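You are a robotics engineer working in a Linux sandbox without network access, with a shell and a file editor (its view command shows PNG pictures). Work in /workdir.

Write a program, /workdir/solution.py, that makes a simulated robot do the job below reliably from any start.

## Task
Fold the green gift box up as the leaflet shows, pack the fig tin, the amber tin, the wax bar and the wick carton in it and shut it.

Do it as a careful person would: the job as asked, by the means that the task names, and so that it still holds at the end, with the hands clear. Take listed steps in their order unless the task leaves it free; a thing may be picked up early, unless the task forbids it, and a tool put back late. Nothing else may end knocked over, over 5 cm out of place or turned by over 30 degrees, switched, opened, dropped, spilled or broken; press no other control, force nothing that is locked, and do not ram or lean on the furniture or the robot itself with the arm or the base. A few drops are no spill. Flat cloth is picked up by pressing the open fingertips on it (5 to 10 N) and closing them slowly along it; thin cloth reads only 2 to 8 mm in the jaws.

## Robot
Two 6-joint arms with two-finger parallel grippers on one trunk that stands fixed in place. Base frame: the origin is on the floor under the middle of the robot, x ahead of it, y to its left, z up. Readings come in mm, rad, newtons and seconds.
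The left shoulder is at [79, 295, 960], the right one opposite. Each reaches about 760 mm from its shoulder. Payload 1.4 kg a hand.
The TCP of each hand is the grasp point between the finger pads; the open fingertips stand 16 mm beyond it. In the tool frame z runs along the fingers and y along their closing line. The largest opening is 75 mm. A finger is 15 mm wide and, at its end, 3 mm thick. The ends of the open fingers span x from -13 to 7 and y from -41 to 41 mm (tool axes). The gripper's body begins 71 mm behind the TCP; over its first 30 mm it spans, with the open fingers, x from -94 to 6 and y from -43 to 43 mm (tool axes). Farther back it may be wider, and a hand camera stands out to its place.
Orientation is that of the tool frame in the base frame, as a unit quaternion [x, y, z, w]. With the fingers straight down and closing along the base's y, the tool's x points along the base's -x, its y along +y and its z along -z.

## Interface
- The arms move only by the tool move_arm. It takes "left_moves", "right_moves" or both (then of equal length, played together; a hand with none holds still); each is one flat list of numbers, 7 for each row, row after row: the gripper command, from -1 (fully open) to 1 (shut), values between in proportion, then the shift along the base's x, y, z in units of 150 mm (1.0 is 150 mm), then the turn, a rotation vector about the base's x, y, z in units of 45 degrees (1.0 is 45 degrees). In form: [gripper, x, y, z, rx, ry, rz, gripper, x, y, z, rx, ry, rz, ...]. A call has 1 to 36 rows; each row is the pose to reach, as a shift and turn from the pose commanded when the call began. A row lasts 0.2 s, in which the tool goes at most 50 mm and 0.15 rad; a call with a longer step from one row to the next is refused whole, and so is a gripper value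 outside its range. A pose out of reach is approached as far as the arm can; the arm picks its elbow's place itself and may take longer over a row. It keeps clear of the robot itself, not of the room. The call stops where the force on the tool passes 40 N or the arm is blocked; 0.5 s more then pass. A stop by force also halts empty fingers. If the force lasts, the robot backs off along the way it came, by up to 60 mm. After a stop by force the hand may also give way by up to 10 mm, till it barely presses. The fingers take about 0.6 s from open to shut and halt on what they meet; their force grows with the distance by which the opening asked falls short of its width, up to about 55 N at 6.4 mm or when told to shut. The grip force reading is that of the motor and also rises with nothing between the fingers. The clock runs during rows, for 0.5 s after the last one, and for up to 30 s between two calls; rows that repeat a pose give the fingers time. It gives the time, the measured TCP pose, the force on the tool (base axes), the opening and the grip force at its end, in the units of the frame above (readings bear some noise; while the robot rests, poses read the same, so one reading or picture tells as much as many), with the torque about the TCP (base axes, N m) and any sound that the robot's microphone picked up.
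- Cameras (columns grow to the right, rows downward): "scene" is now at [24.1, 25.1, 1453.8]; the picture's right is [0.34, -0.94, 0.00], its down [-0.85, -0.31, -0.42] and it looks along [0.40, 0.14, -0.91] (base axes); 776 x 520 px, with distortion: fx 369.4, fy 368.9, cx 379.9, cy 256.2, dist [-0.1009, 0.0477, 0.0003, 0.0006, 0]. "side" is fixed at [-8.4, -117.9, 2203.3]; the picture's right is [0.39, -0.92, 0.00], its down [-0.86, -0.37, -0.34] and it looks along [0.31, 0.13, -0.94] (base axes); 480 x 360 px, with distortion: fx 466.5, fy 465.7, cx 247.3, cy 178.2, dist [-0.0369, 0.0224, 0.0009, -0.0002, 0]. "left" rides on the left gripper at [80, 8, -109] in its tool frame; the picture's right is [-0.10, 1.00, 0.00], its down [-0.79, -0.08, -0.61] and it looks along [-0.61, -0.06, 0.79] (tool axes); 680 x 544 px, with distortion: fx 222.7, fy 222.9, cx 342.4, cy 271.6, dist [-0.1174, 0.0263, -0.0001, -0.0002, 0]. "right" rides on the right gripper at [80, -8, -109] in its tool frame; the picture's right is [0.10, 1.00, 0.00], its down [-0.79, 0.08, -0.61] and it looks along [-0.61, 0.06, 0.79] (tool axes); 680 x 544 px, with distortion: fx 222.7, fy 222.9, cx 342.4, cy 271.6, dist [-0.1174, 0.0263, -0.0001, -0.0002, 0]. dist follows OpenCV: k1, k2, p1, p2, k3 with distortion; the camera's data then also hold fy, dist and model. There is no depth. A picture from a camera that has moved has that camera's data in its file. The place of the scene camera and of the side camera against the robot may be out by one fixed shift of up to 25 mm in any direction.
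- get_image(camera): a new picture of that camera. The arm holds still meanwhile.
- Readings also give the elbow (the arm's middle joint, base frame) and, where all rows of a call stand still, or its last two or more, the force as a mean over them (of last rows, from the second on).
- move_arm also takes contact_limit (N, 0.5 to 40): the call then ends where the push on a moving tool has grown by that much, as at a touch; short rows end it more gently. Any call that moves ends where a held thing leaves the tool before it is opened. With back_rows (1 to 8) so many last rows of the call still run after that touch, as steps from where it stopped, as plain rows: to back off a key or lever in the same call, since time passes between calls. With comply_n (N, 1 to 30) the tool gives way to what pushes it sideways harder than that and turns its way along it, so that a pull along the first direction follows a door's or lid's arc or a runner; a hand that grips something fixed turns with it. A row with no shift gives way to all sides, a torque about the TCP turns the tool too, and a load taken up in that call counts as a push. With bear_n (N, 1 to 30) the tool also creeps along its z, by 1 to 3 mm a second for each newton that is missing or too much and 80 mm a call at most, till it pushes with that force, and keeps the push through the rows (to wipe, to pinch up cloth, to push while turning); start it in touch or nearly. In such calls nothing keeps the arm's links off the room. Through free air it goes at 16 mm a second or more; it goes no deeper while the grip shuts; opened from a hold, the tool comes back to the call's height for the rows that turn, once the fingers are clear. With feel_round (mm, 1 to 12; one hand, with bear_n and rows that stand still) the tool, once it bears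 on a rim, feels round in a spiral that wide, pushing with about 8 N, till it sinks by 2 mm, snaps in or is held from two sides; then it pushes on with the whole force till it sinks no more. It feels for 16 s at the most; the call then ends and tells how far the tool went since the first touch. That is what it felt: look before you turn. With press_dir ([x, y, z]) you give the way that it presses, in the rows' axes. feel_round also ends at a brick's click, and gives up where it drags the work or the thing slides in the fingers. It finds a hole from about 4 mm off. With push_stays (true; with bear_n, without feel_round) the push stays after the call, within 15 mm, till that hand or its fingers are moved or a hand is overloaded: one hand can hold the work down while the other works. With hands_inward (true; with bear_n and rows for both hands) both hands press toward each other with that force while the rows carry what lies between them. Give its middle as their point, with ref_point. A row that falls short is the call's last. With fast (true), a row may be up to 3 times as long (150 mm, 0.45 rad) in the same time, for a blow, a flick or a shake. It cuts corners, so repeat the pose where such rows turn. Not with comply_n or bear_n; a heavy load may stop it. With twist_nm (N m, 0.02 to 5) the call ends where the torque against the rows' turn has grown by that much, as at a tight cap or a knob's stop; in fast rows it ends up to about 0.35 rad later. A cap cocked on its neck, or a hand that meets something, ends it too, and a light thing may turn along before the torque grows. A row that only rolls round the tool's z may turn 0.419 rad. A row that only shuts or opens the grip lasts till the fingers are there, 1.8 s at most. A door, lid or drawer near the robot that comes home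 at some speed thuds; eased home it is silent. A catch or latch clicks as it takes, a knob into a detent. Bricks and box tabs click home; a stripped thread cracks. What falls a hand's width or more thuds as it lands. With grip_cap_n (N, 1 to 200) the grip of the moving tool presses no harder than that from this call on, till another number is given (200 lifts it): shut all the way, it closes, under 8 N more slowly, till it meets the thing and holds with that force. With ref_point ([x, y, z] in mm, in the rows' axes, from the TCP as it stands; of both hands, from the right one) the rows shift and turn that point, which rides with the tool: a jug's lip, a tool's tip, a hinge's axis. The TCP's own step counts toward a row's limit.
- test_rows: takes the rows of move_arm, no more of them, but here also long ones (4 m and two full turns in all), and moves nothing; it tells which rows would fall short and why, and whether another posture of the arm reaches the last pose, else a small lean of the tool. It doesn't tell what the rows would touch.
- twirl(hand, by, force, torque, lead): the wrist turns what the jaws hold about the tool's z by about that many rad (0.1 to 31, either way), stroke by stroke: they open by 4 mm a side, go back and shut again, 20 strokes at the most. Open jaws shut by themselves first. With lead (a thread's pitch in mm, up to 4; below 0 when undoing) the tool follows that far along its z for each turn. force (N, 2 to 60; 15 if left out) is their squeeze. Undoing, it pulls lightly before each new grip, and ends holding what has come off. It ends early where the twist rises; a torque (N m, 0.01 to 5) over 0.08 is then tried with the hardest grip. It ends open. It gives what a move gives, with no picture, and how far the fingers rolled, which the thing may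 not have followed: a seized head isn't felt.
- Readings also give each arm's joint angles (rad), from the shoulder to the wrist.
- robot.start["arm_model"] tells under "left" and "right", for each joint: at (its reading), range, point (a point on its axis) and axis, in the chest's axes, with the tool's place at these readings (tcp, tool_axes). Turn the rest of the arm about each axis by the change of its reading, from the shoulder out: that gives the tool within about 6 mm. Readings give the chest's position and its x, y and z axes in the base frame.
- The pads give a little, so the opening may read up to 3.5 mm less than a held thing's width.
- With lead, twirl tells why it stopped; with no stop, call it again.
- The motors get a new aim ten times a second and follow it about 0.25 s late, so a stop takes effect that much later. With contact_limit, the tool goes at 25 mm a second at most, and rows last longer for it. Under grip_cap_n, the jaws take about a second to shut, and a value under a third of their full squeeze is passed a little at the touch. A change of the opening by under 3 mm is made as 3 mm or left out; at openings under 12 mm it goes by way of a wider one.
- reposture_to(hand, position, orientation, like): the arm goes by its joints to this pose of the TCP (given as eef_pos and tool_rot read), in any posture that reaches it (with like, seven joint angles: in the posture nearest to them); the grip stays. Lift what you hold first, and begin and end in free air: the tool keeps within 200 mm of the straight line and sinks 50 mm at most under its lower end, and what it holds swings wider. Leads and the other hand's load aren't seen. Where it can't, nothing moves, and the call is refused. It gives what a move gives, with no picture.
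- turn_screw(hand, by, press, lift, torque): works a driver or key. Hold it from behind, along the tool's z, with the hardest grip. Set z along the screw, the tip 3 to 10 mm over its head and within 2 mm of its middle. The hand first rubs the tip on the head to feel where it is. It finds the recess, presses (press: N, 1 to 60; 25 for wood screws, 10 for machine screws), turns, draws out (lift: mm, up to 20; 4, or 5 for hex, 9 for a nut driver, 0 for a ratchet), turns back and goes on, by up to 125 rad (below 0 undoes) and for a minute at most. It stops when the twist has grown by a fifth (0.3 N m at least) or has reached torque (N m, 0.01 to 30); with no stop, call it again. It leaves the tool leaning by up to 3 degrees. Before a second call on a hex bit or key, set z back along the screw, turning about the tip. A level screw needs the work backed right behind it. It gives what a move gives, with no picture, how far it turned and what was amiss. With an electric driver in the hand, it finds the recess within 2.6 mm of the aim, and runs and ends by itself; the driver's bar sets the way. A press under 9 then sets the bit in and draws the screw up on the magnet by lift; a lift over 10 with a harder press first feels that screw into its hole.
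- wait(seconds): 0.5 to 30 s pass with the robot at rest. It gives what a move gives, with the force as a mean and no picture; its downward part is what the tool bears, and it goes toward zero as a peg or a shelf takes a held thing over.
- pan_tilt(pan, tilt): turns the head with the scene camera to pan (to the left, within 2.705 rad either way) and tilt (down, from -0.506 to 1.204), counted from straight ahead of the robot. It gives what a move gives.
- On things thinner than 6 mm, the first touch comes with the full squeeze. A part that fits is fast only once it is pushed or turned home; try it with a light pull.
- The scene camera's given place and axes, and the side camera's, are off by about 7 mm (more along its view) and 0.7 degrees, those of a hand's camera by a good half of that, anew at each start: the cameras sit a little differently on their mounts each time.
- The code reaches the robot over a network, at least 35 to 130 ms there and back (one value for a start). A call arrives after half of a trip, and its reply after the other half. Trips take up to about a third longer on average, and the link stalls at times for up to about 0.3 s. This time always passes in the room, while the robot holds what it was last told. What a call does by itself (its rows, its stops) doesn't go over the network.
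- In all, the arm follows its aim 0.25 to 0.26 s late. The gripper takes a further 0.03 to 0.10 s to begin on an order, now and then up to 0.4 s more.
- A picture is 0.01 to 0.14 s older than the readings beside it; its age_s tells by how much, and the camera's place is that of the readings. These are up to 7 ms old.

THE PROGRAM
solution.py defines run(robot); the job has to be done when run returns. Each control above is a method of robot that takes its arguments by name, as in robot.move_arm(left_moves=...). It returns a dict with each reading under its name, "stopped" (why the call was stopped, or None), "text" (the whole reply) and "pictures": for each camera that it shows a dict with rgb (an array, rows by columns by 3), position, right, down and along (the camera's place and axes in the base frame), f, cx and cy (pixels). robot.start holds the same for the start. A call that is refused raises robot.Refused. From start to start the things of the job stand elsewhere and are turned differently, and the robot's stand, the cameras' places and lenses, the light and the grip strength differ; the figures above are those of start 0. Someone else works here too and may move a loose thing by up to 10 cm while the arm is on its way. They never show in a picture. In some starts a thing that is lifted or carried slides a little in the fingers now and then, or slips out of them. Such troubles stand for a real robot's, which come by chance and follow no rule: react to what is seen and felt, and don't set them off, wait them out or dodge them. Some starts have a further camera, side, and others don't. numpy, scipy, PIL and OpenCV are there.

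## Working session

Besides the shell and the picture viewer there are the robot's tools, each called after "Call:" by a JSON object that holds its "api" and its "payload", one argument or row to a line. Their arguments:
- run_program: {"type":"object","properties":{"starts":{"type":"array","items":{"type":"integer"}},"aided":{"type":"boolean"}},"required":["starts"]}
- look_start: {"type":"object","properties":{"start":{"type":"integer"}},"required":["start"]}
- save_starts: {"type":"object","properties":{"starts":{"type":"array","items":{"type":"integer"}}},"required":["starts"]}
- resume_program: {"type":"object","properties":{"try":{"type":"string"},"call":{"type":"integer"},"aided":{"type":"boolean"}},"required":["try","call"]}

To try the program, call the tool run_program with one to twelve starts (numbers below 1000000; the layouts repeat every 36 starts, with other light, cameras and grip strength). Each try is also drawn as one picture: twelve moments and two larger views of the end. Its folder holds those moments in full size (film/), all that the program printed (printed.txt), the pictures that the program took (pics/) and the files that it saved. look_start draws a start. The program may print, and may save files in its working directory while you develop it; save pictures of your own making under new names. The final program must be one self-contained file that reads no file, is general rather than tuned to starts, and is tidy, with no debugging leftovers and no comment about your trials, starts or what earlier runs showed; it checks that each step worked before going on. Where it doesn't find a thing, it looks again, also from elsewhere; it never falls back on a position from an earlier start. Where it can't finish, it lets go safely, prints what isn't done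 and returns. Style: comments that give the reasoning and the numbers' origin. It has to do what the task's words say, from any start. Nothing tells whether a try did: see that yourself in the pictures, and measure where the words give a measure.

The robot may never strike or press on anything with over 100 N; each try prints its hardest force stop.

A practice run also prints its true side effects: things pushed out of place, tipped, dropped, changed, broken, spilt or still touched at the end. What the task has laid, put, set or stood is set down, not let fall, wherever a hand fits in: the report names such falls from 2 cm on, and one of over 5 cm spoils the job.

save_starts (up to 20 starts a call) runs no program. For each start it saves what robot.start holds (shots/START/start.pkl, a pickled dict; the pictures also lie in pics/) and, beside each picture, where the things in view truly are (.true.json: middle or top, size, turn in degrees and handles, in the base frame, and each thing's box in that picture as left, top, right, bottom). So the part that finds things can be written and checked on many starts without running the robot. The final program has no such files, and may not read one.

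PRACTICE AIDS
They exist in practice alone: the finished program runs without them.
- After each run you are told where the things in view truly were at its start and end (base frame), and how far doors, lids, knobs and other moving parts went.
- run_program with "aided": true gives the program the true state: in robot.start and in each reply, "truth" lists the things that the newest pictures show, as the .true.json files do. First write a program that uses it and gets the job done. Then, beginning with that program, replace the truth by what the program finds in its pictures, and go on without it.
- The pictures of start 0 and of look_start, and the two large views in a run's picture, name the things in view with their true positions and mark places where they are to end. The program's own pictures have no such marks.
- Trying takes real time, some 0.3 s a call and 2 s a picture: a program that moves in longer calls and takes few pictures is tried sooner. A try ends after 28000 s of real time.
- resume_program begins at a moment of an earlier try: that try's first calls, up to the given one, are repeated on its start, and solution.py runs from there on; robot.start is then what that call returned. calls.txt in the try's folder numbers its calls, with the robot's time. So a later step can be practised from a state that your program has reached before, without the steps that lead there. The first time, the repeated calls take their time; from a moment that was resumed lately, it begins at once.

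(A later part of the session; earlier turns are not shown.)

```bash
cd /workdir; sed -n 1,332p new/f_steps.py
```

```text
def haul(rig):
    """Slides the box to its stand, held by a standing side; a wide turn takes several holds."""
    for _ in range(7):
        if rig.at_stand(12, 4):
            return

        def grasp(side, roll, nod, f, depth, angle=90, width=None, lift=0):
            """A hold on a side, with the box the fraction f of its way along."""
            x, y, yaw = rig.placed() + f * (rig.stand - rig.placed())
            tip, M = (WALL - depth) * ray(angle) + (0, HALF_V, lift), np.diag([1, SIDE[side], 1])
            R = rz(yaw) @ M @ rx(angle - 90) @ M @ rz(roll) @ ry(-nod) @ DOWN
            return (x, y, rig.box()[1][2]) + rz(yaw) @ M @ tip - R @ TIP, R, width, np.zeros(6)

        # Of all holds, that one is taken which gets the box farthest within the arm's reach.
        steps, options = np.linspace(0, 1, 13), []
        for name, side, roll, nod in product(HANDS, HANDS, (0, 180), (0, 15, 30)):
            angle = rig.folds[side + " side"]
            if angle > 60:
                margins = np.minimum.accumulate([min(margin(rig, name, *grasp(side, roll, nod, f, depth, a)[:2])
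                                                     for depth in (28, -30) for a in {90, 90 if f else angle}) for f in steps])
                n = (margins > 0.7).sum()
                options.append((n, min(margins[n - 1], 1.5) - nod / 30 + (side == "left"), name, (side, roll, nod), angle))
        n, _, name, how, angle = max(options)
        if n < 2:
            break
        hand, steps = Hand(rig, name), steps[:n]
        rig.park(OTHER[name])
        hand.go(*hand.rise(), grasp(*how, 0, -30, angle, 40))
        hand.look()
        hand.go(grasp(*how, 0, 28, angle), step=15)
        hand.grip(0)
        hand.go(grasp(*how, 0, 28, angle), rest=3)
        # Lifted by 3 mm, the card does not drag under the weight of the sagging hand.
        hand.go(*(grasp(*how, f, 28, lift=3) for f in steps), grasp(*how, steps[-1], 28), step=20, turn=0.08)
        rig.place(rig.placed() + steps[-1] * (rig.stand - rig.placed()))
        rig.unsure(5, 3)
        hand.grip(40)
        hand.go(grasp(*how, 0, 28), grasp(*how, 0, 28), grasp(*how, 0, -30), step=15)
        hand.look()
        hand.park()
    raise Unfinished("the box could not be moved to where the hands can work on it")


# ---------------------------------------------------------------- the goods

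# Places in the box (u, v), in the order of packing, and the hand that packs each. They leave 18 mm to
# the sides for the fingers and the wings, and 11 mm to the front wall for the flap.
SEATS = {"fig tin": (-28, -40, "right"), "amber tin": (28.5, -40, "right"), "wax bar": (3, 48.5, "left"), "wick carton": (3, 6.5, "left")}
# The fingertips grip 3 mm over the table. Leaning by 20 degrees, the hand reaches all over the table,
# and its body clears the box's walls; other leans serve to move a thing out of a tight spot.
GRIP_HEIGHT, PACK_NOD = 3, 20
NODS = -30, -15, 0, 10, 20, 30, 38, 44, 48
TOUCHING = -1                    # the margin of a grip that is within reach, but would touch something


def across(name):
    """The width by which a thing is gripped."""
    return np.ptp(GOODS[name][:, 1])


def in_hand(name, nod, scale=1.0):
    """The corners of a held thing in the tool frame."""
    return (scale * GOODS[name] + (0, 0, GOODS[name][:, 2].max() - GRIP_HEIGHT)) @ ry(-nod) @ DOWN + TIP


def top_rim(name, pose):
    """Points round the top of a thing that lies at a pose."""
    top = GOODS[name][GOODS[name][:, 2] > 0]
    if len(top) == 4:
        top = np.vstack([np.linspace(top[i], top[j], 8) for i, j in ((0, 1), (1, 3), (3, 2), (2, 0))])
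    return top * (1, 1, 2) @ rz(pose[2]).T + (*pose[:2], TABLE)


def over(rig, place, z, yaw, nod, width=None, push=0):
    """A waypoint with the fingertips z over a place of the table; the hand faces and leans toward yaw."""
    R = rz(yaw) @ ry(-nod) @ DOWN
    return np.array([*place[:2], rig.box()[1][2] + z]) - R @ TIP, R, width, np.r_[down(push), 0, 0, 0]


def seat(rig, name):
    """The pose of a thing in the box; its yaw is also the way that the hand faces as it puts it there."""
    (u, v, hand), (B, origin) = SEATS[name], rig.box()
    return np.array([*(origin + B @ (u, v, 0))[:2], rig.placed()[2] + 180 * (hand == "right")])


def seat_moves(rig):
    """What the packing asks of the hands at the box, for the choice of its stand."""
    for name, (*_, hand) in SEATS.items():
        pose = seat(rig, name)
        rig.laden.append(pose * (1, 1, 0))
        rig.move({hand: [over(rig, pose, z, pose[2], PACK_NOD) for z in (75, GRIP_HEIGHT)]})
        rig.park(hand)


def obstacles(rig, name, rims=None):
    """Points on the other goods and on the standing card, whose rims are as now if not given."""
    rims = rig.rims() if rims is None else rims
    return np.vstack([rims[rims[:, 2] > TABLE + 6], *(top_rim(other, pose) for other, pose in rig.goods.items() if other != name),
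                      (0, 0, 0)])


def shortfall(points, others, gap):
    """How much higher points would have to be to clear all others that lie within a gap of them in plan."""
    return ((others[:, 2] + 6 - points[:, 2:]) * (cdist(points[:, :2], others[:, :2]) < gap)).max()


def grip_margin(rig, name, hand, place, yaw, nod, others, width=None):
    """How safely a hand can come down round a thing at a place."""
    (p, R, *_), width = over(rig, place, GRIP_HEIGHT, yaw, nod), width or across(name) + 22
    fingers = np.array([(x, side * (width / 2 + 2), z) for side in (-1, 1)
                        for x, z in ((2, 16), (-8, 6), (-16, -4), (-25, -15), (-33, -25), (2, -15))])
    value = min(1.5, margin(rig, hand, p, R), margin(rig, hand, p + 60 * Z, R))
    if value > 0 and max(shortfall(p + HULL @ R.T, others, 28), shortfall(p + fingers @ R.T, others, 10)) > 0:
        return TOUCHING
    return value


def hidden(rig, name, hand, pose, yaw, nod):
    """The share of a thing that the card hides from the camera of a hand that stands over it."""
    (p, R, *_), (B, origin) = over(rig, pose, 55, yaw, nod), rig.box()
    return sight_lines(frames(rig.folds), (p + R @ EYE - origin) @ B, (top_rim(name, pose) - origin) @ B)[0].mean()


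def grips(rig, name, hand, pose, nods):
    """The ways (margin, yaw, nod) to take a thing that lies at a pose, best first."""
    others, ways = obstacles(rig, name), []
    for yaw, nod in product(range(-180, 180, 20) if "tin" in name else (pose[2], pose[2] + 180), nods):
        value = grip_margin(rig, name, hand, pose, yaw, nod, others)
        if value > 0 and hidden(rig, name, hand, pose, yaw, nod) > 0.15:
            value = 0.05 + value / 100
        ways.append((value * (1 - abs(nod - PACK_NOD) / 150 - abs(wrap(yaw)) / 3000), yaw, nod))
    return sorted(ways, reverse=True)


def sight(rig, name, view, least=0.8, radius=np.inf):
    """Notes where a view shows a thing, within a radius of where it was. One that is in full sight covers
    its outline by 0.85 or more."""
    known, others = rig.goods.get(name, np.zeros(3))[:2], [pose[:2] for other, pose in rig.goods.items() if other != name]
    pose, goodness = locate_good(view, name, lambda place: inside_table(rig, place) > 8 and np.linalg.norm(place - known) < radius
                                 and all(np.linalg.norm(place - other) > 22 for other in others if least < 0.8))
    if goodness > least:
        # From afar, a view may be out by a tenth of its distance, and the last close look holds.
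        distance = np.linalg.norm(view.t - (*pose[:2], TABLE))
        if distance > 250 and np.linalg.norm(pose[:2] - known) < min(distance / 10, 50):
            pose[:2] = known
        rig.goods[name] = pose
    return goodness > least


def find_goods(rig, names):
    """Looks for things from ever more places, till each has been seen in full."""
    missing, views = set(names), []

    def search(camera):
        if missing:
            views.append(rig.over_table(camera))
            missing.difference_update([name for name in missing if sight(rig, name, views[-1])])

    for camera in ("scene", *HANDS):
        search(camera)
    if missing:
        unclamp(rig)
        rig.stand_back()
        for camera in ("scene", *HANDS):
            search(camera)
    for hand, (x, y, yaw) in product(HANDS, ((300, 260, -60), (300, 100, 0), (400, 260, -30), (330, 100, 70))):
        waypoint = over(rig, (x, SIDE[hand] * y), 190, SIDE[hand] * yaw, 0, 75)
        if missing and margin(rig, hand, *waypoint[:2]) > 0.5:
            rig.park(OTHER[hand])
            rig.move({hand: [waypoint]})
            search(hand)
    for name in missing:
        if not any(sight(rig, name, view, least) for least in (0.72, 0.6) for view in views):
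            raise Unfinished(f"the {name} is not to be seen")


def holds(rig, name, hand):
    return abs(rig.opening(hand) - across(name) + 1) < 4


def hover(rig, name, hand, yaw, nod, width):
    """Brings a hand over a thing for a last look from close by, since someone may have moved it. Returns its pose."""
    before, arm = rig.goods[name], Hand(rig, hand)
    unclamp(rig)
    rig.park(OTHER[hand])
    arm.go(*arm.rise(), rig.within_reach(hand, over(rig, before, rig.ceiling(), yaw, nod, width)),
           over(rig, before, 55, yaw, nod), grip_cap_n=200)
    view = rig.over_table(hand)
    if "tin" not in name and not sight(rig, name, view):
        # A bar that has slipped from the fingers may have come to lie on another side.
        shape, GOODS[name] = GOODS[name], GOODS[name][:, [0, 2, 1]]
        if sight(rig, name, view, 0.88):
            raise Blocked(f"the {name} lies on another side")
        GOODS[name] = shape
    seen = sight(rig, name, view, 0.72) or hidden(rig, name, hand, before, yaw, nod) > 0.15
    if not seen or np.linalg.norm((rig.goods[name] - before)[:2]) > 25:
        raise Blocked(f"the {name} is not where it was")
    return rig.goods[name]


def fetch(rig, name, hand, yaw, nod):
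    """Takes hold of a thing. Returns the way that the hand then faces."""
    pose, arm = hover(rig, name, hand, yaw, nod, across(name) + 22), Hand(rig, hand)
    yaw += 0 if "tin" in name else wrap(pose[2] - yaw, 180)
    if min(margin(rig, hand, *over(rig, pose, z, yaw, nod)) for z in (GRIP_HEIGHT, 55)) < -0.1:
        raise Blocked(f"the {name} has to be taken in another way")
    arm.go(over(rig, pose, 32, yaw, nod), over(rig, pose, 12, yaw, nod), step=10, rest=0)
    arm.go(over(rig, pose, GRIP_HEIGHT, yaw, nod), step=2.5)
    arm.grip(0)
    # 12 N hold all four things and leave no dent in the wax or the carton.
    # Fingertips that bear on the table do not slide with so little, and are eased off it.
    for lift in (0, 3, 6):
        arm.go(over(rig, pose, GRIP_HEIGHT + lift, yaw, nod), rest=5, grip_cap_n=12)
        if rig.opening(hand) < across(name) + 3:
            break
    if not holds(rig, name, hand):
        raise Blocked(f"the {name} is not between the fingers")
    rig.load = name, hand, np.array([*pose[:2], yaw]), nod
    return yaw


def carry(rig, name, hand, start, end, nod, lowest, detours=()):
    """Carries a held thing from one pose to over another, on the way that is the lowest."""
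    others, options = obstacles(rig, name), []
    for detour in ([], *([d] for d in detours)):
        corners = [start, *([*d[:2], end[2]] for d in detour), end]
        way = [over(rig, pose, 0, pose[2], nod) for pose in corners]
        poses = [between(a[:2], b[:2], f) for a, b in zip(way, way[1:]) for f in np.linspace(0, 1, 15)]
        z = max(lowest, *(shortfall(p + np.vstack([HULL, in_hand(name, nod)]) @ R.T, others, 28) + 8 for p, R in poses))
        way = [over(rig, start, min(z, 55), start[2], nod), *(rig.within_reach(hand, over(rig, pose, z, pose[2], nod)) for pose in corners)]
        risk = sum(np.clip(1 - margin(rig, hand, *row), 0, 2) for row in rig.sample({hand: way}, 25, 0.12)[hand])
        options.append((z + 5 * len(detour) + 40 * risk, way))
    rig.move({hand: min(options, key=lambda option: option[0])[1]}, step=25, carrying=True)


def set_down(rig, name, hand, pose, nod, opening):
    arm = Hand(rig, hand)
    arm.go(over(rig, pose, 30, pose[2], nod), over(rig, pose, 14, pose[2], nod), step=12, rest=0, carrying=True)
    arm.go(over(rig, pose, GRIP_HEIGHT, pose[2], nod), step=2.5, carrying=True)
    arm.grip(rig.opening(hand) + opening)
    rig.load = None
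    arm.go(over(rig, pose, GRIP_HEIGHT + 1, pose[2], nod), rest=3, grip_cap_n=200)
    arm.go(over(rig, pose, 70, pose[2], nod), step=15)
    rig.goods[name] = pose


def clearance(name, pose, zone):
    """How far a thing at a pose stays off the points of a zone."""
    return cdist(np.vstack([top_rim(name, pose)[:, :2], pose[:2]]), zone).min()


def drag(rig, name):
    """Slides a bar that the hand cannot get square to, holding it askew, to where it can."""
    hand, start, others = SEATS[name][2], rig.goods[name], obstacles(rig, name)

    def worth(shift):
        gap = min(clearance(name, start + f * shift, others[:, :2]) for f in (0.25, 0.5, 0.75, 1))
        return min(grips(rig, name, hand, start + shift, [PACK_NOD])[0][0], gap / 10,
                   (inside_table(rig, start + shift) - 35) / 10) - np.linalg.norm(shift) / 500

    def safety(way):
        return min(grip_margin(rig, name, hand, pose + way[0] * heading(start[2]), *way[1:], np.vstack([others, top_rim(name, pose)]), 75)
                   for pose in (start, start + shift / 2, start + shift))

    shift = max((d * heading(a) for d in (50, 90) for a in range(0, 360, 30)), key=worth)
    # Askew by up to 42 degrees, the wide open fingers pass on either side of a bar, if off its middle.
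    along, *way = max(product((0, -10, 10, -20, 20), start[2] + np.add.outer((0, 180), (-42, -30, -15, 15, 30, 42)).flatten(), NODS), key=safety)
    if safety((along, *way)) < 0:
        raise Unfinished(f"the {name} is out of reach")
    pose, arm = hover(rig, name, hand, *way, 75) + along * heading(start[2]), Hand(rig, hand)
    arm.go(over(rig, pose, 32, *way), over(rig, pose, GRIP_HEIGHT + 2, *way), step=5)
    arm.grip(0)
    arm.go(over(rig, pose, GRIP_HEIGHT + 2, *way), rest=5, grip_cap_n=12)
    arm.go(over(rig, pose + shift, GRIP_HEIGHT + 2, *way), step=8)
    arm.grip(75)
    arm.go(over(rig, pose + shift, GRIP_HEIGHT + 2, *way), rest=3, grip_cap_n=200)
    arm.go(over(rig, pose + shift, 70, *way), step=15)
    rig.goods[name] = pose + shift


def plan_aside(rig, name, ways, now, later):
    """The grip (yaw, nod) and the new pose for a thing that has to leave a zone, and if it can also a later
    one. Spots are worth their distance from the zones, up to 30 mm, and their safety for the hand, both
    now and when the thing is fetched to be packed. Each hand keeps to its own side."""
    hand, start, others = SEATS[name][2], rig.goods[name], obstacles(rig, name)
    spots, packing = PLAN[::5, ::5, :2].reshape(-1, 2), obstacles(rig, name, rig.tray)
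    spots = spots[(inside_table(rig, spots) > 40) & (SIDE[hand] * spots[:, 1] > -40)
                  & (np.linalg.norm(spots - SHOULDER[:2] * (1, -SIDE[hand]), axis=1) < 650)]
    gaps = [cKDTree(zone).query(spots)[0] - across(name) / 2 for zone in (now, later, others[:, :2])]
    worth = np.minimum(gaps[0], 30) / 15 + np.minimum(gaps[1], 30) / 20 - np.linalg.norm(spots - start[:2], axis=1) / 1000
    best = -np.inf, None
    for k in np.argsort(-worth):
        if worth[k] + 1.5 < best[0]:
            break
        for yaw in range(-135, 136, 30) if gaps[0][k] > 5 and gaps[2][k] > 28 else ():
            pose = np.array([*spots[k], yaw])
            again = grip_margin(rig, name, hand, pose, yaw, PACK_NOD, packing)
            if again > 0.3 or again == TOUCHING:
                spare = min(clearance(name, pose, now), 30) / 15 + min(clearance(name, pose, later), 30) / 20 \
                    - np.linalg.norm(pose[:2] - start[:2]) / 1000
                for value, *grip in {way[2]: way for way in ways[::-1] if way[0] > 0}.values():
                    if spare + 1.5 * min(1, value, again) > best[0]:
                        value = min(value, grip_margin(rig, name, hand, pose, yaw, grip[1], others))
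                        if value > 0:
                            best = max(best, (spare + 1.5 * min(1, value, again), (*grip, pose)), key=lambda option: option[0])
    if best[1] is None:
        raise Unfinished(f"there is no place to put the {name} out of the way")
    return best[1]


def give_way(rig, name, nods, *moves):
    """Slides the box away from a thing that lies too close to it to be taken with these leans, to where
    the given moves can be made. Where that does not help, the box stays."""
    here, stand, loose = rig.placed(), rig.stand, [other for other in GOODS if not in_box(rig, other)]
    rehearsals = [Rehearsal(here, rig.folds, move) for move in (clamp, *moves)]

    def worth(pose):
        rig.place(pose)
        gap = min(clearance(other, rig.goods[other], swept(rig.folds, here, pose)) for other in loose)
        value = min(grips(rig, name, SEATS[name][2], rig.goods[name], nods)[0][0], gap / 5,
                    *(2 * rehearsal.margin(rig, pose) for rehearsal in rehearsals))
        rig.place(here)
        return value - np.linalg.norm(pose - here) / 500

    if grips(rig, name, SEATS[name][2], rig.goods[name], nods)[0][0] < 0.3:
        pose = max((here + d * heading(a) for d in (50, 100) for a in range(0, 360, 45)), key=worth)
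        try:
            rig.stand = pose if worth(pose) > 0.2 else here
            settle_box(rig)
        finally:
            rig.stand = stand
```

```bash
cd /workdir; ./U 124_start181 "TRY crease the right wing 0" "TRY crease the right wing 2" 150; cat tmp/t20.py; cat tmp/t47.py
```

```text
TRY crease the right wing 0 call 322
323  r [212 -82 164] is [212 -85 161] F [-0 3 1] w56.9 g0  
324  l [-62 -0 80] is [-62 -2 80] F [-4 -2 0] w37.1 g0  
   look 325 l  155/207 [1 1 0] box [389 1] -76 off [3 -11 1] -2.5  
326  l [-63 -0 22] is [-62 -2 20] F [1 -0 2] w37.1 g0  
327  l [-63 -0 22] is [-62 -2 20] F [-1 -0 2] w7.2 g57  
328  l [-62 0 22] is [-61 0 20] F [4 3 -1] w7.2 g57  BOX[387 28 741 -74 0]
   look 329 s  289/295  box [392 19] -76 off [5 -9 1] -2.3  
330  l [-62 0 22] is [-64 -3 20] F [-3 -3 1] w24.1 g0  
331  l [-106 -0 80] is [-105 -1 80] F [2 2 -0] w24.1 g0  
332  l [-208 16 165] is [-208 14 163] F [1 -1 -1] w24.1 g0  
333  r [170 -73 113] is [168 -75 111] F [0 3 2] w73.8 g0  
   look 334 r  258/289 [-1 -1 0] box [392 19] -76 off [5 -9 1] -2.0 rw=57(58) 
335  r [188 -73 7] is [188 -77 3] F [-1 0 2] w73.8 g0  BOX[388 24 763 -74 19]
336  r [188 -73 3] is [187 -80 -0] F [-1 -1 20] w73.8 g0  BOX[388 23 764 -74 21]
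337  r [188 -67 7] is [188 -74 4] F [0 -2 20] w64.4 g0  rw=70
338  r [188 -62 13] is [188 -68 11] F [1 -3 16] w59.8 g0  rw=85
339  r [188 -56 16] is [188 -62 13] F [-0 -4 15] w50.0 g0  rw=102
    STOP 340 row 3 (right hand): the force on the tool passed its limit 
340  r [188 -49 13] is [187 -56 14] F [-1 -2 4] w36.7 g0 ['stops so far: 1, the hardest at 40 N', 'stopped in row 3 (right hand): the force on the too
BLOCKED stopped in row 3 (right hand): the force on the tool passed its limit at 40 N (the readings are from after the stop); the commanded pose is no
LIMIT right 0.01
341  r [187 -56 14] is [185 -56 24] F [-0 -11 7] w73.8 g0  rw=63 BOX[396 27 764 -73 20]
LIMIT right -0.01
342  r [228 -92 164] is [230 -90 159] F [1 3 -0] w74.5 g0  rw=61 BOX[396 16 741 -83 0]
   look 343 s  305/337  box [400 10] -84 off [4 -6 1] -1.2  
  => crease the right wing None | lw=96 lbe=90 f=55 rw=61 bw=20 rbe=90 ls=89 rs=91 rfe=90 fw=89 wt=89 iw=90 lfe=90
TRY crease the right wing 1 call 343
344  l [-62 0 80] is [-64 -2 81] F [-2 -3 -0] w37.1 g0  
   look 345 l  180/228 [-4 1 0] box [400 7] -84 off [4 -9 1] -1.4  
346  l [-62 0 22] is [-63 1 24] F [0 -0 1] w37.1 g0  
347  l [-62 0 22] is [-63 1 23] F [-0 1 3] w7.2 g57  BOX[396 19 741 -83 0]
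348  l [-62 0 22] is [-61 2 23] F [4 4 -0] w7.2 g57  BOX[385 27 741 -75 0]
   look 349 s  276/293  box [391 19] -77 off [6 -8 1] -1.6  
350  l [-62 0 22] is [-63 -1 24] F [-2 -2 1] w24.1 g0  wt=88
351  l [-106 -0 80] is [-106 -0 79] F [3 4 -1] w24.1 g0  
352  l [-208 16 164] is [-209 16 165] F [1 -1 -1] w24.1 g0  
353  r [170 -73 113] is [170 -73 107] F [-1 4 -0] w74.5 g0  
   look 354 r  216/273 [-2 1 0] box [391 17] -77 off [6 -10 1] -1.7 rw=61(61) 
355  r [188 -73 7] is [189 -72 2] F [-0 -1 1] w74.5 g0  BOX[386 23 763 -75 20]
356  r [188 -73 3] is [189 -75 -1] F [0 -3 22] w74.2 g0  
357  r [188 -67 7] is [189 -69 4] F [-1 -3 20] w64.8 g0  rw=73
358  r [188 -62 13] is [190 -62 10] F [-1 -3 16] w58.0 g0  rw=92
359  r [188 -56 16] is [189 -57 13] F [0 -4 14] w50.4 g0  rw=107
    STOP 360 row 3 (right hand): the force on the tool passed its limit 
360  r [188 -49 13] is [186 -51 14] F [0 2 4] w37.1 g0 ['stops so far: 2, the hardest at 40 N', 'stopped in row 3 (right hand): the force on the tool 
BLOCKED stopped in row 3 (right hand): the force on the tool passed its limit at 40 N (the readings are from after the stop); the commanded pose is no
LIMIT right 0.01
361  r [186 -51 14] is [185 -51 24] F [0 -15 8] w74.2 g0  rw=66 BOX[391 25 764 -75 20]
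LIMIT right -0.01
362  r [228 -87 163] is [229 -87 157] F [-0 3 -1] w74.9 g0  rw=65 BOX[390 20 741 -82 0]
   look 363 s  317/349  box [395 13] -83 off [5 -7 1] -1.4  
  => crease the right wing None | lw=96 lbe=89 f=55 rw=65 bw=20 rbe=90 ls=89 rs=91 rfe=90 fw=89 wt=88 iw=91 lfe=90
TRY crease the right wing 2 call 363
import sys,pickle,glob,re; sys.path.insert(0,'/workdir')
import os; os.chdir('/workdir/tmp')
from solution import *
def load(run,name):
    r=Rig.__new__(Rig); r.adrift=set(); r.barred={h:[] for h in HANDS}; d=pickle.load(open(f'/workdir/runs/{run}/state_{name}.pkl','rb')); r.__dict__.update(d); return r
def at_try(run,what): return load(run,re.search('TRY '+what+r' call (\d+)',open(f'/workdir/runs/{run}/log.txt').read())[1])
from t20 import *
import time
for run in sys.argv[1:]:
    r=load(run,'survey'); t0=time.time()
    first,stands,zones,_=plan(r); t1=time.time()
    sides = {fold: 90 if "side" in fold else -33 for fold in FOLDS if "side" in fold or "ear" in fold}
    ears = dict.fromkeys(sides, 90); walled = {**ears, **dict.fromkeys(LOCKED, 90)}; tray = {**walled, "back wall": 32}; bent = {**tray, **dict.fromkeys(LID_FOLDS, 60)}
    second=OTHER[first]
    steps={second + " side": ({fold: sides[fold] for fold in sides if first in fold}, side_moves, second),**{ear: (sides, ear_moves, ear) for ear in EARS},"front wall": (ears, front_moves), "back wall": (walled, back_moves),**{n:(tray,bend_moves,n) for n in LID_FOLDS},**{wing + " crease": (bent, flatten_moves, wing) for wing in WINGS},"goods": (bent, seat_moves), "lid": (bent, shut_moves)}
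    out=[];last=None
    for n,s in steps.items():
        st=stands[n]; m=Rehearsal(st,*s).margin(r,st)
        out.append(('' if last is not None and (st==last).all() else str(st).replace('  ',' '))+('%.1f'%m if m<.95 else '.')); last=st
    print(run[4:],'%.0fs'%(t1-t0),r.table,*out,flush=True)
```

```bash
cd /workdir; cat new/c_rig.py
```

```text
# ---------------------------------------------------------------- the robot

# Measured on the arms: how far each joint trails its command (rad), and its stiffness (N m/rad).
FRICTION = np.array([0.005, 0.012, 0.008, 0.007, 0.006, 0.007])
STIFFNESS = np.array([80, 80, 80, 20, 20, 10.0])

# One Kalman filter holds all that the readings do not tell: each arm's fixed joint errors, a
# smaller part of them that only holds near the posture of the last look, the scene camera's error
# (mm, rad) and the box's pose (mm, rad).
FIXED = {"left": slice(0, 6), "right": slice(6, 12)}
LOCAL = {"left": slice(12, 18), "right": slice(18, 24)}
SCENE, BOX = slice(24, 30), slice(30, 36)
FIXED_SD = np.radians([1, 1, 1, 2.5, 2.5, 2.5])
LOCAL_SD = np.radians([0.15, 0.15, 0.2, 0.3, 0.3, 0.3])
SCENE_SD = np.repeat([15, np.radians(1)], 3)
VIEW_SD = np.repeat([0.4, np.radians(0.15)], 3)


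def slid(shift, turn):
    """The filter's added doubt once the box may have slid by about so many mm and degrees."""
    return np.diag(np.r_[np.zeros(BOX.start), shift, shift, 0, 0, 0, np.radians(turn)] ** 2)


def between(a, b, f):
    """The pose that lies the fraction f of the way from a to b, with whatever numbers follow it."""
    return (a[0] + f * (b[0] - a[0]), turned(f * turn_of(b[1] @ a[1].T)) @ a[1],
            *(u + f * (v - u) for u, v in zip(a[2:], b[2:])))


class Blocked(Exception):
    """A move that ended early, or a look that does not show what it should: the step has to begin anew."""


class Rig:
    """Moves the hands to true poses, given in the box's frame, and keeps track of the box."""

    def __init__(self, robot):
        self.robot = robot
        self.x = np.zeros(36)
        self.P = np.diag(np.r_[FIXED_SD, FIXED_SD, LOCAL_SD, LOCAL_SD, SCENE_SD, np.zeros(6)] ** 2)
        # The folds' angles, and by how much those that are free may change between two looks.
        self.folds, self.play = dict.fromkeys(FOLDS, 0.0), {}
        # Hands that are out of the way, hands whose command is in doubt, and postures that the robot would not take.
        self.parked, self.adrift, self.barred = set(), set(), {hand: [] for hand in HANDS}
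        self.clamped, self.locked, self.goods, self.heard = False, False, {}, ""
        self.table = self.leaflet = self.stand = self.load = self.pried = self.first = self.stands = self.zones = self.tray = None
        self.read(robot.start)
        self.looked_at = dict(self.q)
        # For each hand: the pose last commanded, the true waypoint meant by it, the joints' lead, its camera's mount.
        self.sent, self.aim, self.slack, self.mount = {}, {}, {}, {}
        for hand in HANDS:
            self.settle(hand, 75)

    def call(self, control, **arguments):
        try:
            self.read(getattr(self.robot, control)(**arguments))
        except self.robot.Refused as why:
            raise Blocked(str(why))

    def read(self, reply):
        self.reply = reply
        self.heard += str(reply.get("heard", ""))
        self.q = {hand: np.delete(np.array(reply[hand + "_joint angles"]), 2) for hand in HANDS}

    def reading(self, hand):
        return np.array(self.reply[hand + "_eef_pos"]), Rotation.from_quat(self.reply[hand + "_tool_rot"]).as_matrix()

    def opening(self, hand):
        return self.reply[hand + "_grip_width"]

    def settle(self, hand, width):
        """Takes the hand's measured pose as the commanded one, as the robot does after a stop."""
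        self.sent[hand] = self.reading(hand)
        self.aim[hand] = (*self.pose(hand), width, np.zeros(6))
        self.slack[hand] = np.zeros(6)
        self.adrift.discard(hand)

    # ---- what is known

    def nearness(self, hand, q):
        return np.exp(-np.sum((q - self.looked_at[hand]) ** 2) / 1.5)

    def error(self, hand, q, x):
        return x[FIXED[hand]] + self.nearness(hand, q) * x[LOCAL[hand]]

    def pose(self, hand, x=None):
        """The true pose of a TCP in the base frame."""
        return forward(hand, self.q[hand] + self.error(hand, self.q[hand], self.x if x is None else x))

    def box(self, x=None):
        b = (self.x if x is None else x)[BOX]
        return turned([b[3], b[4], 0]) @ turned(b[5] * Z), b[:3] + TABLE * Z

    def where(self, hand, point=TIP):
        """A point of the tool in the box's frame."""
        (p, R), (B, origin) = self.pose(hand), self.box()
        return (p + R @ point - origin) @ B

    def placed(self):
        """The box's x, y and yaw."""
        return np.array([*self.x[BOX][:2], np.degrees(self.x[BOX][5])])

    def place(self, pose):
        self.x[BOX][[0, 1, 5]] = *pose[:2], np.radians(pose[2])

    def at_stand(self, shift, turn):
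        off = self.placed() - self.stand
        return np.hypot(*off[:2]) < shift and abs(off[2]) < turn

    def rims(self):
        """Points some 12 mm apart on all rims of the card, in the base frame."""
        B, origin = self.box()
        return rim_points(frames(self.folds), RIM_POINT[::3], RIM_PANEL[::3]) @ B.T + origin

    def ceiling(self):
        """A height over the table at which fingertips pass over all of the card."""
        return max(75, self.rims()[:, 2].max() - TABLE + 25)

    def unsure(self, shift, turn):
        self.P = self.P + slid(shift, turn)

    def camera(self, name, view, x=None):
        """The true axes and place of a camera in the base frame."""
        x = self.x if x is None else x
        if name == "scene":
            return turned(x[SCENE][3:]) @ view.given[0], view.given[1] + x[SCENE][:3]
        (p, R), (Rm, tm) = self.pose(name, x), self.mount[name]
        return R @ Rm, p + R @ tm

    def picture(self, name):
        view = View(self.robot.get_image(camera=name)["pictures"][name])
        view.given = view.R, view.t
        if name in HANDS:
            # The hand and its load hide a part of the picture.
            view.R, view.t = self.mount[name]
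            for solid in (RACKS, *((FINGER + self.opening(name) / 2 * Y) * (1, side, 1) for side in (-1, 1))):
                view.cover(solid)
            if self.load and self.load[1] == name:
                view.cover(in_hand(self.load[0], self.load[3], 1.15))
        return view

    def over_table(self, name, view=None):
        """A view with its true pose, counted so that the table top is at its nominal height."""
        view = view or self.picture(name)
        view.R, t = self.camera(name, view)
        view.t = t - self.x[BOX][2] * Z
        return view

    def look(self, name, loose=None, guesses=({},), view=None):
        """Measures the box in a picture, with the folds that have play or are given as loose (by their
        standard deviation). Each guess is a set of angles to start from, the likeliest first. Returns the fit."""
        view, loose = view or self.picture(name), {**self.play, **(loose or {})}
        errors = {hand: self.error(hand, self.q[hand], self.x) for hand in HANDS}
        if name in HANDS:
            keep, part = self.nearness(name, self.q[name]), LOCAL[name]
            self.x[part] *= keep
            self.P[part] *= keep
            self.P[:, part] *= keep
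            self.P[part, part] += np.diag((1 - keep ** 2) * LOCAL_SD ** 2)
            self.looked_at[name] = self.q[name]

        def relative(x):
            (R, t), (B, origin) = self.camera(name, view, x), self.box(x)
            return B.T @ R, (t - origin) @ B

        def change(x):
            R, t = relative(x)
            return np.r_[t - t0, turn_of(R @ R0.T)]

        view.R, view.t = R0, t0 = relative(self.x)
        H = np.stack([change(self.x + 1e-4 * e) / 1e-4 for e in np.eye(len(self.x))], 1)

        def search(P, loose, seeds):
            doubt = H @ P @ H.T + np.diag(VIEW_SD ** 2)
            return P, doubt, best_fit(fit_blank(view, doubt, {**self.folds, **guess}, loose, seed) for guess in guesses for seed in seeds)

        found = search(self.P, loose, [0])
        if found[2] is None:
            return None
        # A right fit finds 70 to 100 % of the rims that are in the open, a wrong one mostly under 60 %.
        # Where few are found, the box may have slid, and is searched farther round.
        if found[2].fits.mean() < 0.75:
            wider = search(self.P + slid(10, 4), {fold: max(sd, 6) for fold, sd in loose.items()}, range(2 + 16 // len(guesses)))
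            if wider[2] and wider[2].fits.mean() > max(found[2].fits.mean(), 0.55) + 0.08:
                found = wider
        if found[2].fits.mean() < 0.58:
            raise Blocked("the box is not as expected")
        self.P, doubt, fit = found
        correction, left_over, folds, _ = fit
        gain = self.P @ H.T @ np.linalg.inv(doubt)
        x0 = self.x
        for _ in range(3):
            self.x = self.x + gain @ (correction - change(self.x) + H @ (self.x - x0)) - (self.x - x0)
        self.P = self.P - gain @ (doubt - left_over) @ gain.T
        self.P = (self.P + self.P.T) / 2
        self.folds = folds
        # The hands have not moved, so their aims shift with what is now known of the arms.
        for hand, (p, R, *rest) in self.aim.items():
            q = inverse(hand, p, R) + self.error(hand, self.q[hand], self.x) - errors[hand]
            self.aim[hand] = (*forward(hand, q), *rest)
        return fit

    # ---- moving

    def at(self, place, attitude, width=None, point=TIP, push=(0, 0, 0)):
        """A waypoint: a point of the tool at a place in the box's frame, pushing there with a force."""
        B, origin = self.box()
        R, force = B @ attitude @ DOWN, B @ push
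        return origin + B @ place - R @ point, R, width, np.r_[force, np.cross(R @ point, force) / 1000]

    def within_reach(self, hand, waypoint):
        """A waypoint in free air, shifted toward the shoulder or away from it if the arm needs that."""
        p, R, *rest = waypoint
        inward = (SHOULDER * (1, -SIDE[hand], 1) - p) * (1, 1, 0)
        for shift in (0, 15, -15, 30, -30, 50, -50, 80, -80, 120, 160):
            place = p + shift * inward / np.linalg.norm(inward)
            q = self.joints(hand, place, R)
            if leeway(q) > 0.03 and room(hand, q) > 0:
                return place, R, *rest
        return waypoint

    def sample(self, ways, step, turn):
        """Cuts the hands' ways into rows that keep in time with each other."""
        rows, last = {hand: [] for hand in ways}, {hand: self.aim[hand] for hand in ways}
        for k in range(max(map(len, ways.values()))):
            legs, n = {}, 1
            for hand, way in ways.items():
                a, (p, R, width, wrench) = last[hand], way[min(k, len(way) - 1)]
                last[hand] = b = p, R, a[2] if width is None else width, wrench
                r, qa, qb = turn_of(R @ a[1].T), inverse(hand, *a[:2]), inverse(hand, p, R)
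                # A wide roll goes the way round that the wrist can take, which may be the longer one.
                roll = 0 if qa is None or qb is None else abs(qb[5] - qa[5])
                legs[hand] = a, b, (qa, qb) if roll > 1.5 else None
                n = max(n, np.linalg.norm(p - a[0]) / step,
                        max(np.linalg.norm(r), roll * (roll > 1.5)) / turn + np.linalg.norm((wrench - a[3])[:3]) / 8)
            for hand, (a, b, q) in legs.items():
                for f in np.linspace(0, 1, int(np.ceil(n - 1e-6)) + 1)[1:]:
                    p, R, *rest = between(a, b, f)
                    rows[hand].append((p, forward(hand, q[0] + f * (q[1] - q[0]))[1] if q else R, *rest))
        return rows

    def joints(self, hand, p, R, width=None, wrench=np.zeros(6)):
        """The joint angles to ask for so that the soft arm gets to a waypoint and pushes as that says;
        None where it is too short."""
        q = inverse(hand, p, R)
        if q is None:
            return None
        if wrench.any():
            _, _, points, axes = chain(hand, q)
            q = q + (np.cross(axes, (p - points) / 1000) @ wrench[:3] + axes @ wrench[3:]) / STIFFNESS
        return q - self.error(hand, q, self.x)

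    def commands(self, hand, rows):
        """The poses and grips to command for rows; each joint is led by what it trails its command by."""
        joints, out = [self.joints(hand, *row) for row in (self.aim[hand], *rows)], []
        if any(q is None for q in joints):
            raise Blocked(f"the {hand} arm is too short")
        for before, q, row in zip(joints, joints[1:], rows):
            self.slack[hand] = np.clip(self.slack[hand] + 3 * (q - before), -FRICTION, FRICTION)
            out.append((*forward(hand, q + self.slack[hand]), 1 - row[2] / 37.5))
        return out

    def move(self, ways, step=35, turn=0.12, rest=1, carrying=False, **options):
        """Leads each hand through its waypoints, by at most step mm and turn rad a row."""
        self.parked -= set(ways)
        aims = {hand: r + r[-1:] * rest for hand, r in self.sample(ways, step, turn).items()}
        commands = {hand: self.commands(hand, r) for hand, r in aims.items()}
        done, count = 0, len(next(iter(aims.values())))
        while done < count:
            rows, last = [], {hand: (*self.sent[hand], commands[hand][done][2]) for hand in aims}
            for k in range(done, count):
                now = {hand: c[k] for hand, c in commands.items()}
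                # The robot takes 50 mm and 0.15 rad a row at the most, and 36 rows a call.
                n = 1 + int(max(max(np.linalg.norm(now[hand][0] - last[hand][0]) / 49,
                                    np.linalg.norm(turn_of(now[hand][1] @ last[hand][1].T)) / 0.147) for hand in aims))
                if len(rows) + n > 36:
                    break
                rows += [(k, {hand: between(last[hand], now[hand], (i + 1) / n) for hand in aims}) for i in range(n)]
                last = now
            self.call("move_arm", **options, **{hand + "_moves": [
                float(v) for p, R, grip in (row[hand] for _, row in rows)
                for v in (np.clip(grip, -1, 1), *(p - self.sent[hand][0]) / 150, *turn_of(R @ self.sent[hand][1].T) / (np.pi / 4))]
                for hand in aims})
            options.pop("grip_cap_n", None)
            stop = self.reply["stopped"]
            short = re.search(r"(left|right) hand out of reach.*?\(row (\d+): ([^;]*); short by ([\d.]+) mm and ([\d.]+)", self.reply["text"])
            if short and not stop:
                self.fall_short(short[1], rows[:int(short[2])], aims, float(short[4]), float(short[5]), "other arm" not in short[3])
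                raise Blocked(f"the {short[1]} hand falls short: {short[3]}")
            row = re.search(r"in row (\d+)", stop or "")
            k = rows[min(int(row[1]), len(rows)) - 1 if row else -1][0]
            for hand in aims:
                self.aim[hand], self.sent[hand] = aims[hand][k], last[hand][:2]
            if not stop:
                done = k + 1
            elif carrying or "left the tool" not in stop:
                for hand in HANDS:
                    self.settle(hand, self.aim[hand][2])
                raise Blocked(stop)
            else:
                # Card that gives way between the fingers is also reported as a thing that has left them.
                # Any stop takes the push off both hands, so the other one gets its command anew.
                for hand in HANDS:
                    aims.setdefault(hand, [self.aim[hand]] * count)
                    commands.setdefault(hand, [(*self.sent[hand], 1 - self.aim[hand][2] / 37.5)] * count)
                    self.sent[hand] = self.reading(hand)
                done = max(k, done + 1) if done < count - 1 else done

    def fall_short(self, hand, rows, aims, mm, rad, for_good):
        """Notes a call that ended with a hand so far short of the last of these rows. Its command is then
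        known only roughly, till it next parks."""
        k, asked = rows[-1]
        before = rows[-2][1][hand] if len(rows) > 1 else self.sent[hand]
        step = max(np.linalg.norm(asked[hand][0] - before[0]), 1), max(np.linalg.norm(turn_of(asked[hand][1] @ before[1].T)), 0.01)
        for name in aims:
            self.aim[name], self.sent[name] = aims[name][k], asked[name][:2]
        self.sent[hand] = (between(self.sent[hand], before, min(1, mm / step[0]))[0], between(self.sent[hand], before, min(1, rad / step[1]))[1])
        self.adrift.add(hand)
        if for_good:
            self.barred[hand].append(self.joints(hand, *self.aim[hand]))

    def drive(self, hand, way, most, **options):
        """Leads a hand through waypoints against a load. Their push is only a first guess: after each
        one it is scaled by what makes up for the soft arm's lag, to so many N at the most."""
        scale = 1
        for p, R, width, wrench in way:
            force = np.linalg.norm(wrench[:3])
            scale = min(scale, most / force)
            self.move({hand: [(p, R, width, scale * wrench)]}, **options)
            (at, axes), along = self.pose(hand), wrench[:3] / force
            lag = (p + R @ TIP - at - axes @ TIP) @ along
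            _, _, points, axes = chain(hand, self.q[hand])
            give = ((np.cross(axes, at - points) @ along) ** 2 / STIFFNESS).sum() / 1000
            scale = max(0, scale + 0.8 * lag / give / force)

    def jump(self, hand, waypoint):
        """Goes through free air by the joints; this also makes the commanded pose exactly known."""
        p, R = forward(hand, self.joints(hand, *waypoint[:2]))
        self.call("reposture_to", hand=hand, position=p.tolist(), orientation=Rotation.from_matrix(R).as_quat().tolist())
        self.settle(hand, self.aim[hand][2])
        self.sent[hand], self.aim[hand] = (p, R), (*waypoint[:2], *self.aim[hand][2:])
        self.parked.discard(hand)

    def park(self, hand):
        """Takes a hand up and aside, leaning away from the box so that the scene camera sees all of it."""
        if hand not in self.parked:
            rest = np.array([360, SIDE[hand] * 230, TABLE + self.ceiling() + 55]), rx(-20 * SIDE[hand]) @ DOWN
            self.move({hand: [*Hand(self, hand).rise(), (*rest, None, np.zeros(6))]})
            if hand in self.adrift:
                self.jump(hand, rest)
            self.parked.add(hand)

    def stand_back(self):
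        """Takes both arms out of the scene camera's view of the table."""
        for hand in HANDS:
            if self.pose(hand)[0][2] < 940:
                self.park(hand)
            self.jump(hand, (np.array([260, SIDE[hand] * 370, 1000]), DOWN))
            self.parked.add(hand)
```

```bash
cd /workdir; cat new/dev.py | sed -n 1,131p; ls runs/124_start181 | head -20; grep -E "^(339|340|341)\b" runs/124_start181/calls.txt | cut -c1-400; for d in runs/12[0-4]_*; do awk -v d=$d '/^TRY/{t=$0} /STOP/{print d, t, $0}' $d/log.txt; done | grep -v "left the tool" | cut -c1-140
```

```text
import pickle, glob
LOG=open('log.txt','w')
def log(*a): print(*a,file=LOG,flush=True)
np.set_printoptions(linewidth=200,formatter={'float':lambda x:'%.0f'%x})
def f1(v,n=1): return '['+' '.join('%.*f'%(n,x) for x in v)+']'
def short(n): return ''.join(w[0] for w in n.split())
LONG={short(n):n for n in FOLDS}; LONG.update(lf='flap',llw='left wing',rlw='right wing')
def draw(view,folds,sc=1):
    im=cv2.resize(np.clip(view.rgb*min(2.2,150/np.percentile(view.rgb,75)),0,255).astype(np.uint8),None,fx=sc,fy=sc,interpolation=cv2.INTER_CUBIC)
    for n,(Rn,tn) in frames(folds).items():
        poly=PANELS[n][3]; pts=np.vstack([np.linspace(a,b,8) for a,b in zip(poly,np.roll(poly,-1,0))])
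        uv=np.clip((view.project(np.c_[pts,0*pts[:,0]]@Rn.T+tn)+.5)*sc-.5,-5000,5000)
        cv2.polylines(im,[(uv*16).astype(np.int32)],True,(255,0,255),1,cv2.LINE_AA,4)
    return im
class Tap:
    def __init__(s,robot): s.r=robot; s.start=robot.start; s.Refused=robot.Refused; s.truth={}; s.n=0; s.fresh=set(); s.take(robot.start)
    def take(s,r):
        t=r.get('truth') or []
        t=t.get('things',[]) if isinstance(t,dict) else t
        if t: s.fresh={x['name'][15:].replace('lid ','') for x in t}
        for x in t: s.truth[x['name']]=x
    def __getattr__(s,k):
        def f(**kw):
            r=getattr(s.r,k)(**kw); s.n+=1; s.take(r)
            for l in r.get('text','').split('\n'):
                if re.search('click|sound|heard|thud|crack',l): log('    SOUND',s.n,l[:150])
            if r.get('stopped'): log('    STOP',s.n,r['stopped'][11:70])
            return r
        return f
_best_fit,LAST=best_fit,[None,None]
_fit_blank=fit_blank
def fit_blank(view,*a):
    LAST[0]=view; return _fit_blank(view,*a)
def best_fit(fits):
    f=_best_fit(fits)
    if LAST[1] is None or f and f.fits.mean()>max(LAST[1].fits.mean(),.55)+.08: LAST[1]=f
    return f
class DevRig(Rig):
    def force(s,h): return np.array(s.reply.get(h+'_mean force',s.reply[h+'_ft_force']))@s.box()[0]
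    quiet=False; cheat=False
    def restore(s,run,name):
        d=pickle.load(open(sorted(glob.glob(f'/workdir/runs/{run}*/state_{name}.pkl'))[0],'rb')); tr=s.robot.truth
        s.robot.n=d.pop('_n'); s.robot.truth=d.pop('_truth'); s.robot.truth.update(tr); s.__dict__.update(d)
    def save(s,name,say=True):
        d={k:v for k,v in s.__dict__.items() if k not in ('robot','reply','last','q')}; d['_n']=s.robot.n; d['_truth']=s.robot.truth
        pickle.dump(d,open(f'state_{name}.pkl','wb'))
        if say: log('SAVED',name,'at call',s.robot.n)
    def tfolds(s):
        return {n[15:].replace('lid ','') :t['now'] for n,t in s.robot.truth.items() if n.startswith('green') and 'now' in t}
    def angles(s):
        now={short(n):a for n,a in s.tfolds().items()}; old=s.__dict__.setdefault('told',{}); b=s.robot.truth.get('green gift box')
        out=['%s=%.0f'%(n,a) for n,a in sorted(now.items()) if abs(a-old.get(n,0))>1.4]; old.update({n:a for n,a in now.items() if abs(a-old.get(n,0))>1.4})
        if now.get('fw',0)>80 and now.get('iw',0)>80 and now.get('bw',0)<5:
            a=np.cumsum([now[k] for k in ('fw','wt','iw')]); tip=(-65.5,.75)+sum(l*ruler(x)*(-1,1) for l,x in zip((48.6,5.9,48),a)); out=['TIP',f1(tip),f1([now[k] for k in ('fw','wt','iw')])]
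        if b:
            c=np.r_[b['centre'],wrap(b['yaw']+90),b['tilt']]
            if np.abs(c-old.get('box',0)).max()>1.1: out.append('BOX'+str(c)); old['box']=c
        return ' '.join(out)
    def tbox(s):
        b=s.robot.truth.get('green gift box')
        if not b: return ''
        B,o=s.box(); return 'box %s %.0f off %s %.1f%s'%(o[:2],np.degrees(s.x[35]),o+.75*Z-b['centre'],wrap(np.degrees(s.x[35])-b['yaw']-90),' tilt %s'%b['tilt'] if b['tilt'] else '')
    def look(s,name,loose=None,guesses=({},),view=None):
        p0=s.where(name) if name in HANDS else 0; before=dict(s.folds); fit='RAISED'; LAST[1]=None
        try:
            fit=Rig.look(s,name,loose,guesses,view); return fit
        finally:
            v,f=LAST; tf=s.tfolds()
            pickle.dump((name,s.pic,v.R,v.t,before,s.folds,tf,f and (f.correction,f.folds),s.robot.truth.get('green gift box')),open('look_%03d.pkl'%s.robot.n,'wb'))
            bad=[n for n in FOLDS if n in tf and n in s.robot.fresh and abs(s.folds[n]-tf[n])>5]
            log('   look',s.robot.n,name[0],'NONE' if fit is None else fit if fit=='RAISED' else '','%d/%d'%(f.fits.sum(),len(f.fits)) if f else '',s.where(name)-p0 if name in HANDS else '',s.tbox(),
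                ' '.join('%s=%.0f(%.0f)'%(short(n),s.folds[n],tf.get(n,np.nan)) for n in {*(loose or ()),*bad}),'OFF' if bad else '')
    def resid(s,h):
        q=inverse(h,*s.aim[h][:2]); e=q-s.error(h,q,s.x)-s.q[h]
        log('   resid',h[0],1000*e,'slack',f1(s.slack[h]/FRICTION),'q',f1(q))
    def picture(s,name):
        v=Rig.picture(s,name); s.pic=s.robot.n; return v
    def move(s,ways,note='',pt=TIP,**kw):
        B,o=s.box(); rows=s.sample(ways,kw.get('step',30),kw.get('turn',.11))
        for h in rows:
            m=min(leeway(s.joints(h,*r)) for r in rows[h])
            if m<0.04: log('LIMIT',h,round(m,2))
        try: Rig.move(s,ways,**kw)
        finally:
            r=s.reply
            extra=[l[:170].replace('hand out of reach, approached as far as the arm can','SHORT') for l in r['text'].split('\n') if not l.startswith(('t:','left_','right_','chest','head','left joints','right joints'))]
            for h in rows:
                p,R=rows[h][-1][:2]
                if extra or note or not s.quiet: log(' .',s.robot.n,note,h[0],(p+R@pt-o)@B,'is',s.where(h,pt),'F',s.force(h),'w%.1f g%.0f'%(s.opening(h),r[h+'_grip_force']),extra or '',s.angles())
def start(robot,state=None):
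    r=DevRig(Tap(robot))
    if state: r.restore(*state)
    return r

import time,traceback
_attempt,_sight=attempt,sight
def attempt(rig,what,step,check,tries=5):
    done=rig.__dict__.setdefault('done',set()); c=[0]
    if what in done and 'aside' not in what: return
    def st():
        log('TRY',what,c[0],'call',rig.robot.n); c[0]+=1; rig.save('%d'%rig.robot.n,False)
        try: step()
        except Blocked as e: log('BLOCKED',e); raise
    def ch():
        try: ok=check()
        except Blocked as e: log('BLOCKED in check',e); raise
        log('  =>',what,ok,'|',' '.join('%s=%.0f'%(short(n),a) for n,a in rig.tfolds().items() if abs(a)>3)); return ok
    _attempt(rig,what,st,ch,tries); done.add(what)
def sight(rig,name,view,least=0.8,radius=np.inf):
    pose,q=locate_good(view,name,lambda place: inside_table(rig,place)>0); t=rig.robot.truth.get(name); b=rig.robot.truth.get('green gift box')
    ok=_sight(rig,name,view,least,radius)
    log('   sight',rig.robot.n,name,'%.2f'%q,pose if pose is not None else '',*(('off',pose[:2]-t['centre'][:2]-(rig.box()[1]-b['centre'])[:2],'z',t['centre'][2],'tilt',t['tilt']) if t and pose is not None else ()))
    return ok
def devrun(robot,state=None,last=None,quiet=False):
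    r=start(robot,state); r.quiet=quiet; stages=list(STAGES.values()); names=[f.__name__ for f in stages]; t0=time.time()
    try:
        for f in stages[0 if not state else names.index(state[1])+1 if state[1] in names else r.stage:names.index(last)+1 if last else None]:
            r.stage=stages.index(f); f(r); r.save(f.__name__)
            if f is survey: log('PLAN',r.table,r.leaflet,r.first,*r.stands.values())
        let_go(r); log('END OK')
    except Exception as e:
        log('END',type(e).__name__,e); log(traceback.format_exc()[-900:] if not isinstance(e,Unfinished) else '')
    r.picture('scene'); b=r.robot.truth.get('green gift box')
    if b: log('FINAL',' '.join('%s=%.0f'%(short(n),a) for n,a in r.tfolds().items()),*[(np.array(t['centre'])-b['centre'])@rz(b['yaw']+90) for t in map(r.robot.truth.get,GOODS) if t],'calls',r.robot.n,'%.0fs'%(time.time()-t0))

def pick(robot,*states):
    for run,call in states:
        for l in open(glob.glob(f'/workdir/runs/{run}*/calls.txt')[0]):
            w=l.split()
            if w and w[0]==str(call) and abs(float(w[1])-robot.start['t'])<0.06: return run,str(call)
    raise SystemExit('no state %s'%robot.start['t'])
calls.txt
film
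film.png
log.txt
look_004.pkl
look_006.pkl
look_008.pkl
look_010.pkl
look_012.pkl
look_015.pkl
look_017.pkl
look_019.pkl
look_021.pkl
look_025.pkl
look_034.pkl
look_047.pkl
look_072.pkl
look_077.pkl
look_080.pkl
look_085.pkl
339 670.4 s move_arm
340 671.5 s move_arm
341 672.9 s move_arm
runs/121_start37 TRY crease the right wing 0 call 351     STOP 369 row 3 (right hand): the force on the tool passed its limit 
runs/122_start105 TRY fold and lock the front wall 0 call 154     STOP 176 row 4 (right hand): the force on the tool passed its limit 
runs/122_start73 TRY crease the right wing 0 call 396     STOP 414 row 3 (right hand): the force on the tool passed its limit 
runs/123_start60 TRY fold the right side 0 call 81     STOP 93 row 4 (right hand): the force on the tool passed its limit 
runs/124_start181 TRY crease the right wing 0 call 322     STOP 340 row 3 (right hand): the force on the tool passed its limit 
runs/124_start181 TRY crease the right wing 1 call 343     STOP 360 row 3 (right hand): the force on the tool passed its limit 
runs/124_start181 TRY crease the right wing 2 call 363     STOP 380 row 3 (right hand): the force on the tool passed its limit 
runs/124_start181 TRY crease the right wing 3 call 383     STOP 400 row 3 (right hand): the force on the tool passed its limit 
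runs/124_start181 TRY crease the right wing 4 call 403     STOP 420 row 3 (right hand): the force on the tool passed its limit 
runs/124_start70 TRY fold the right side 4 call 101     STOP 118 row 2 (right hand): the force on the tool passed its limit 
runs/124_start77 TRY fold the left side 0 call 22     STOP 35 row 6 (left hand): the force on the tool passed its limit a
runs/124_start77 TRY fold the left side 1 call 40     STOP 46 row 8 (left hand): the force on the tool passed its limit a
```

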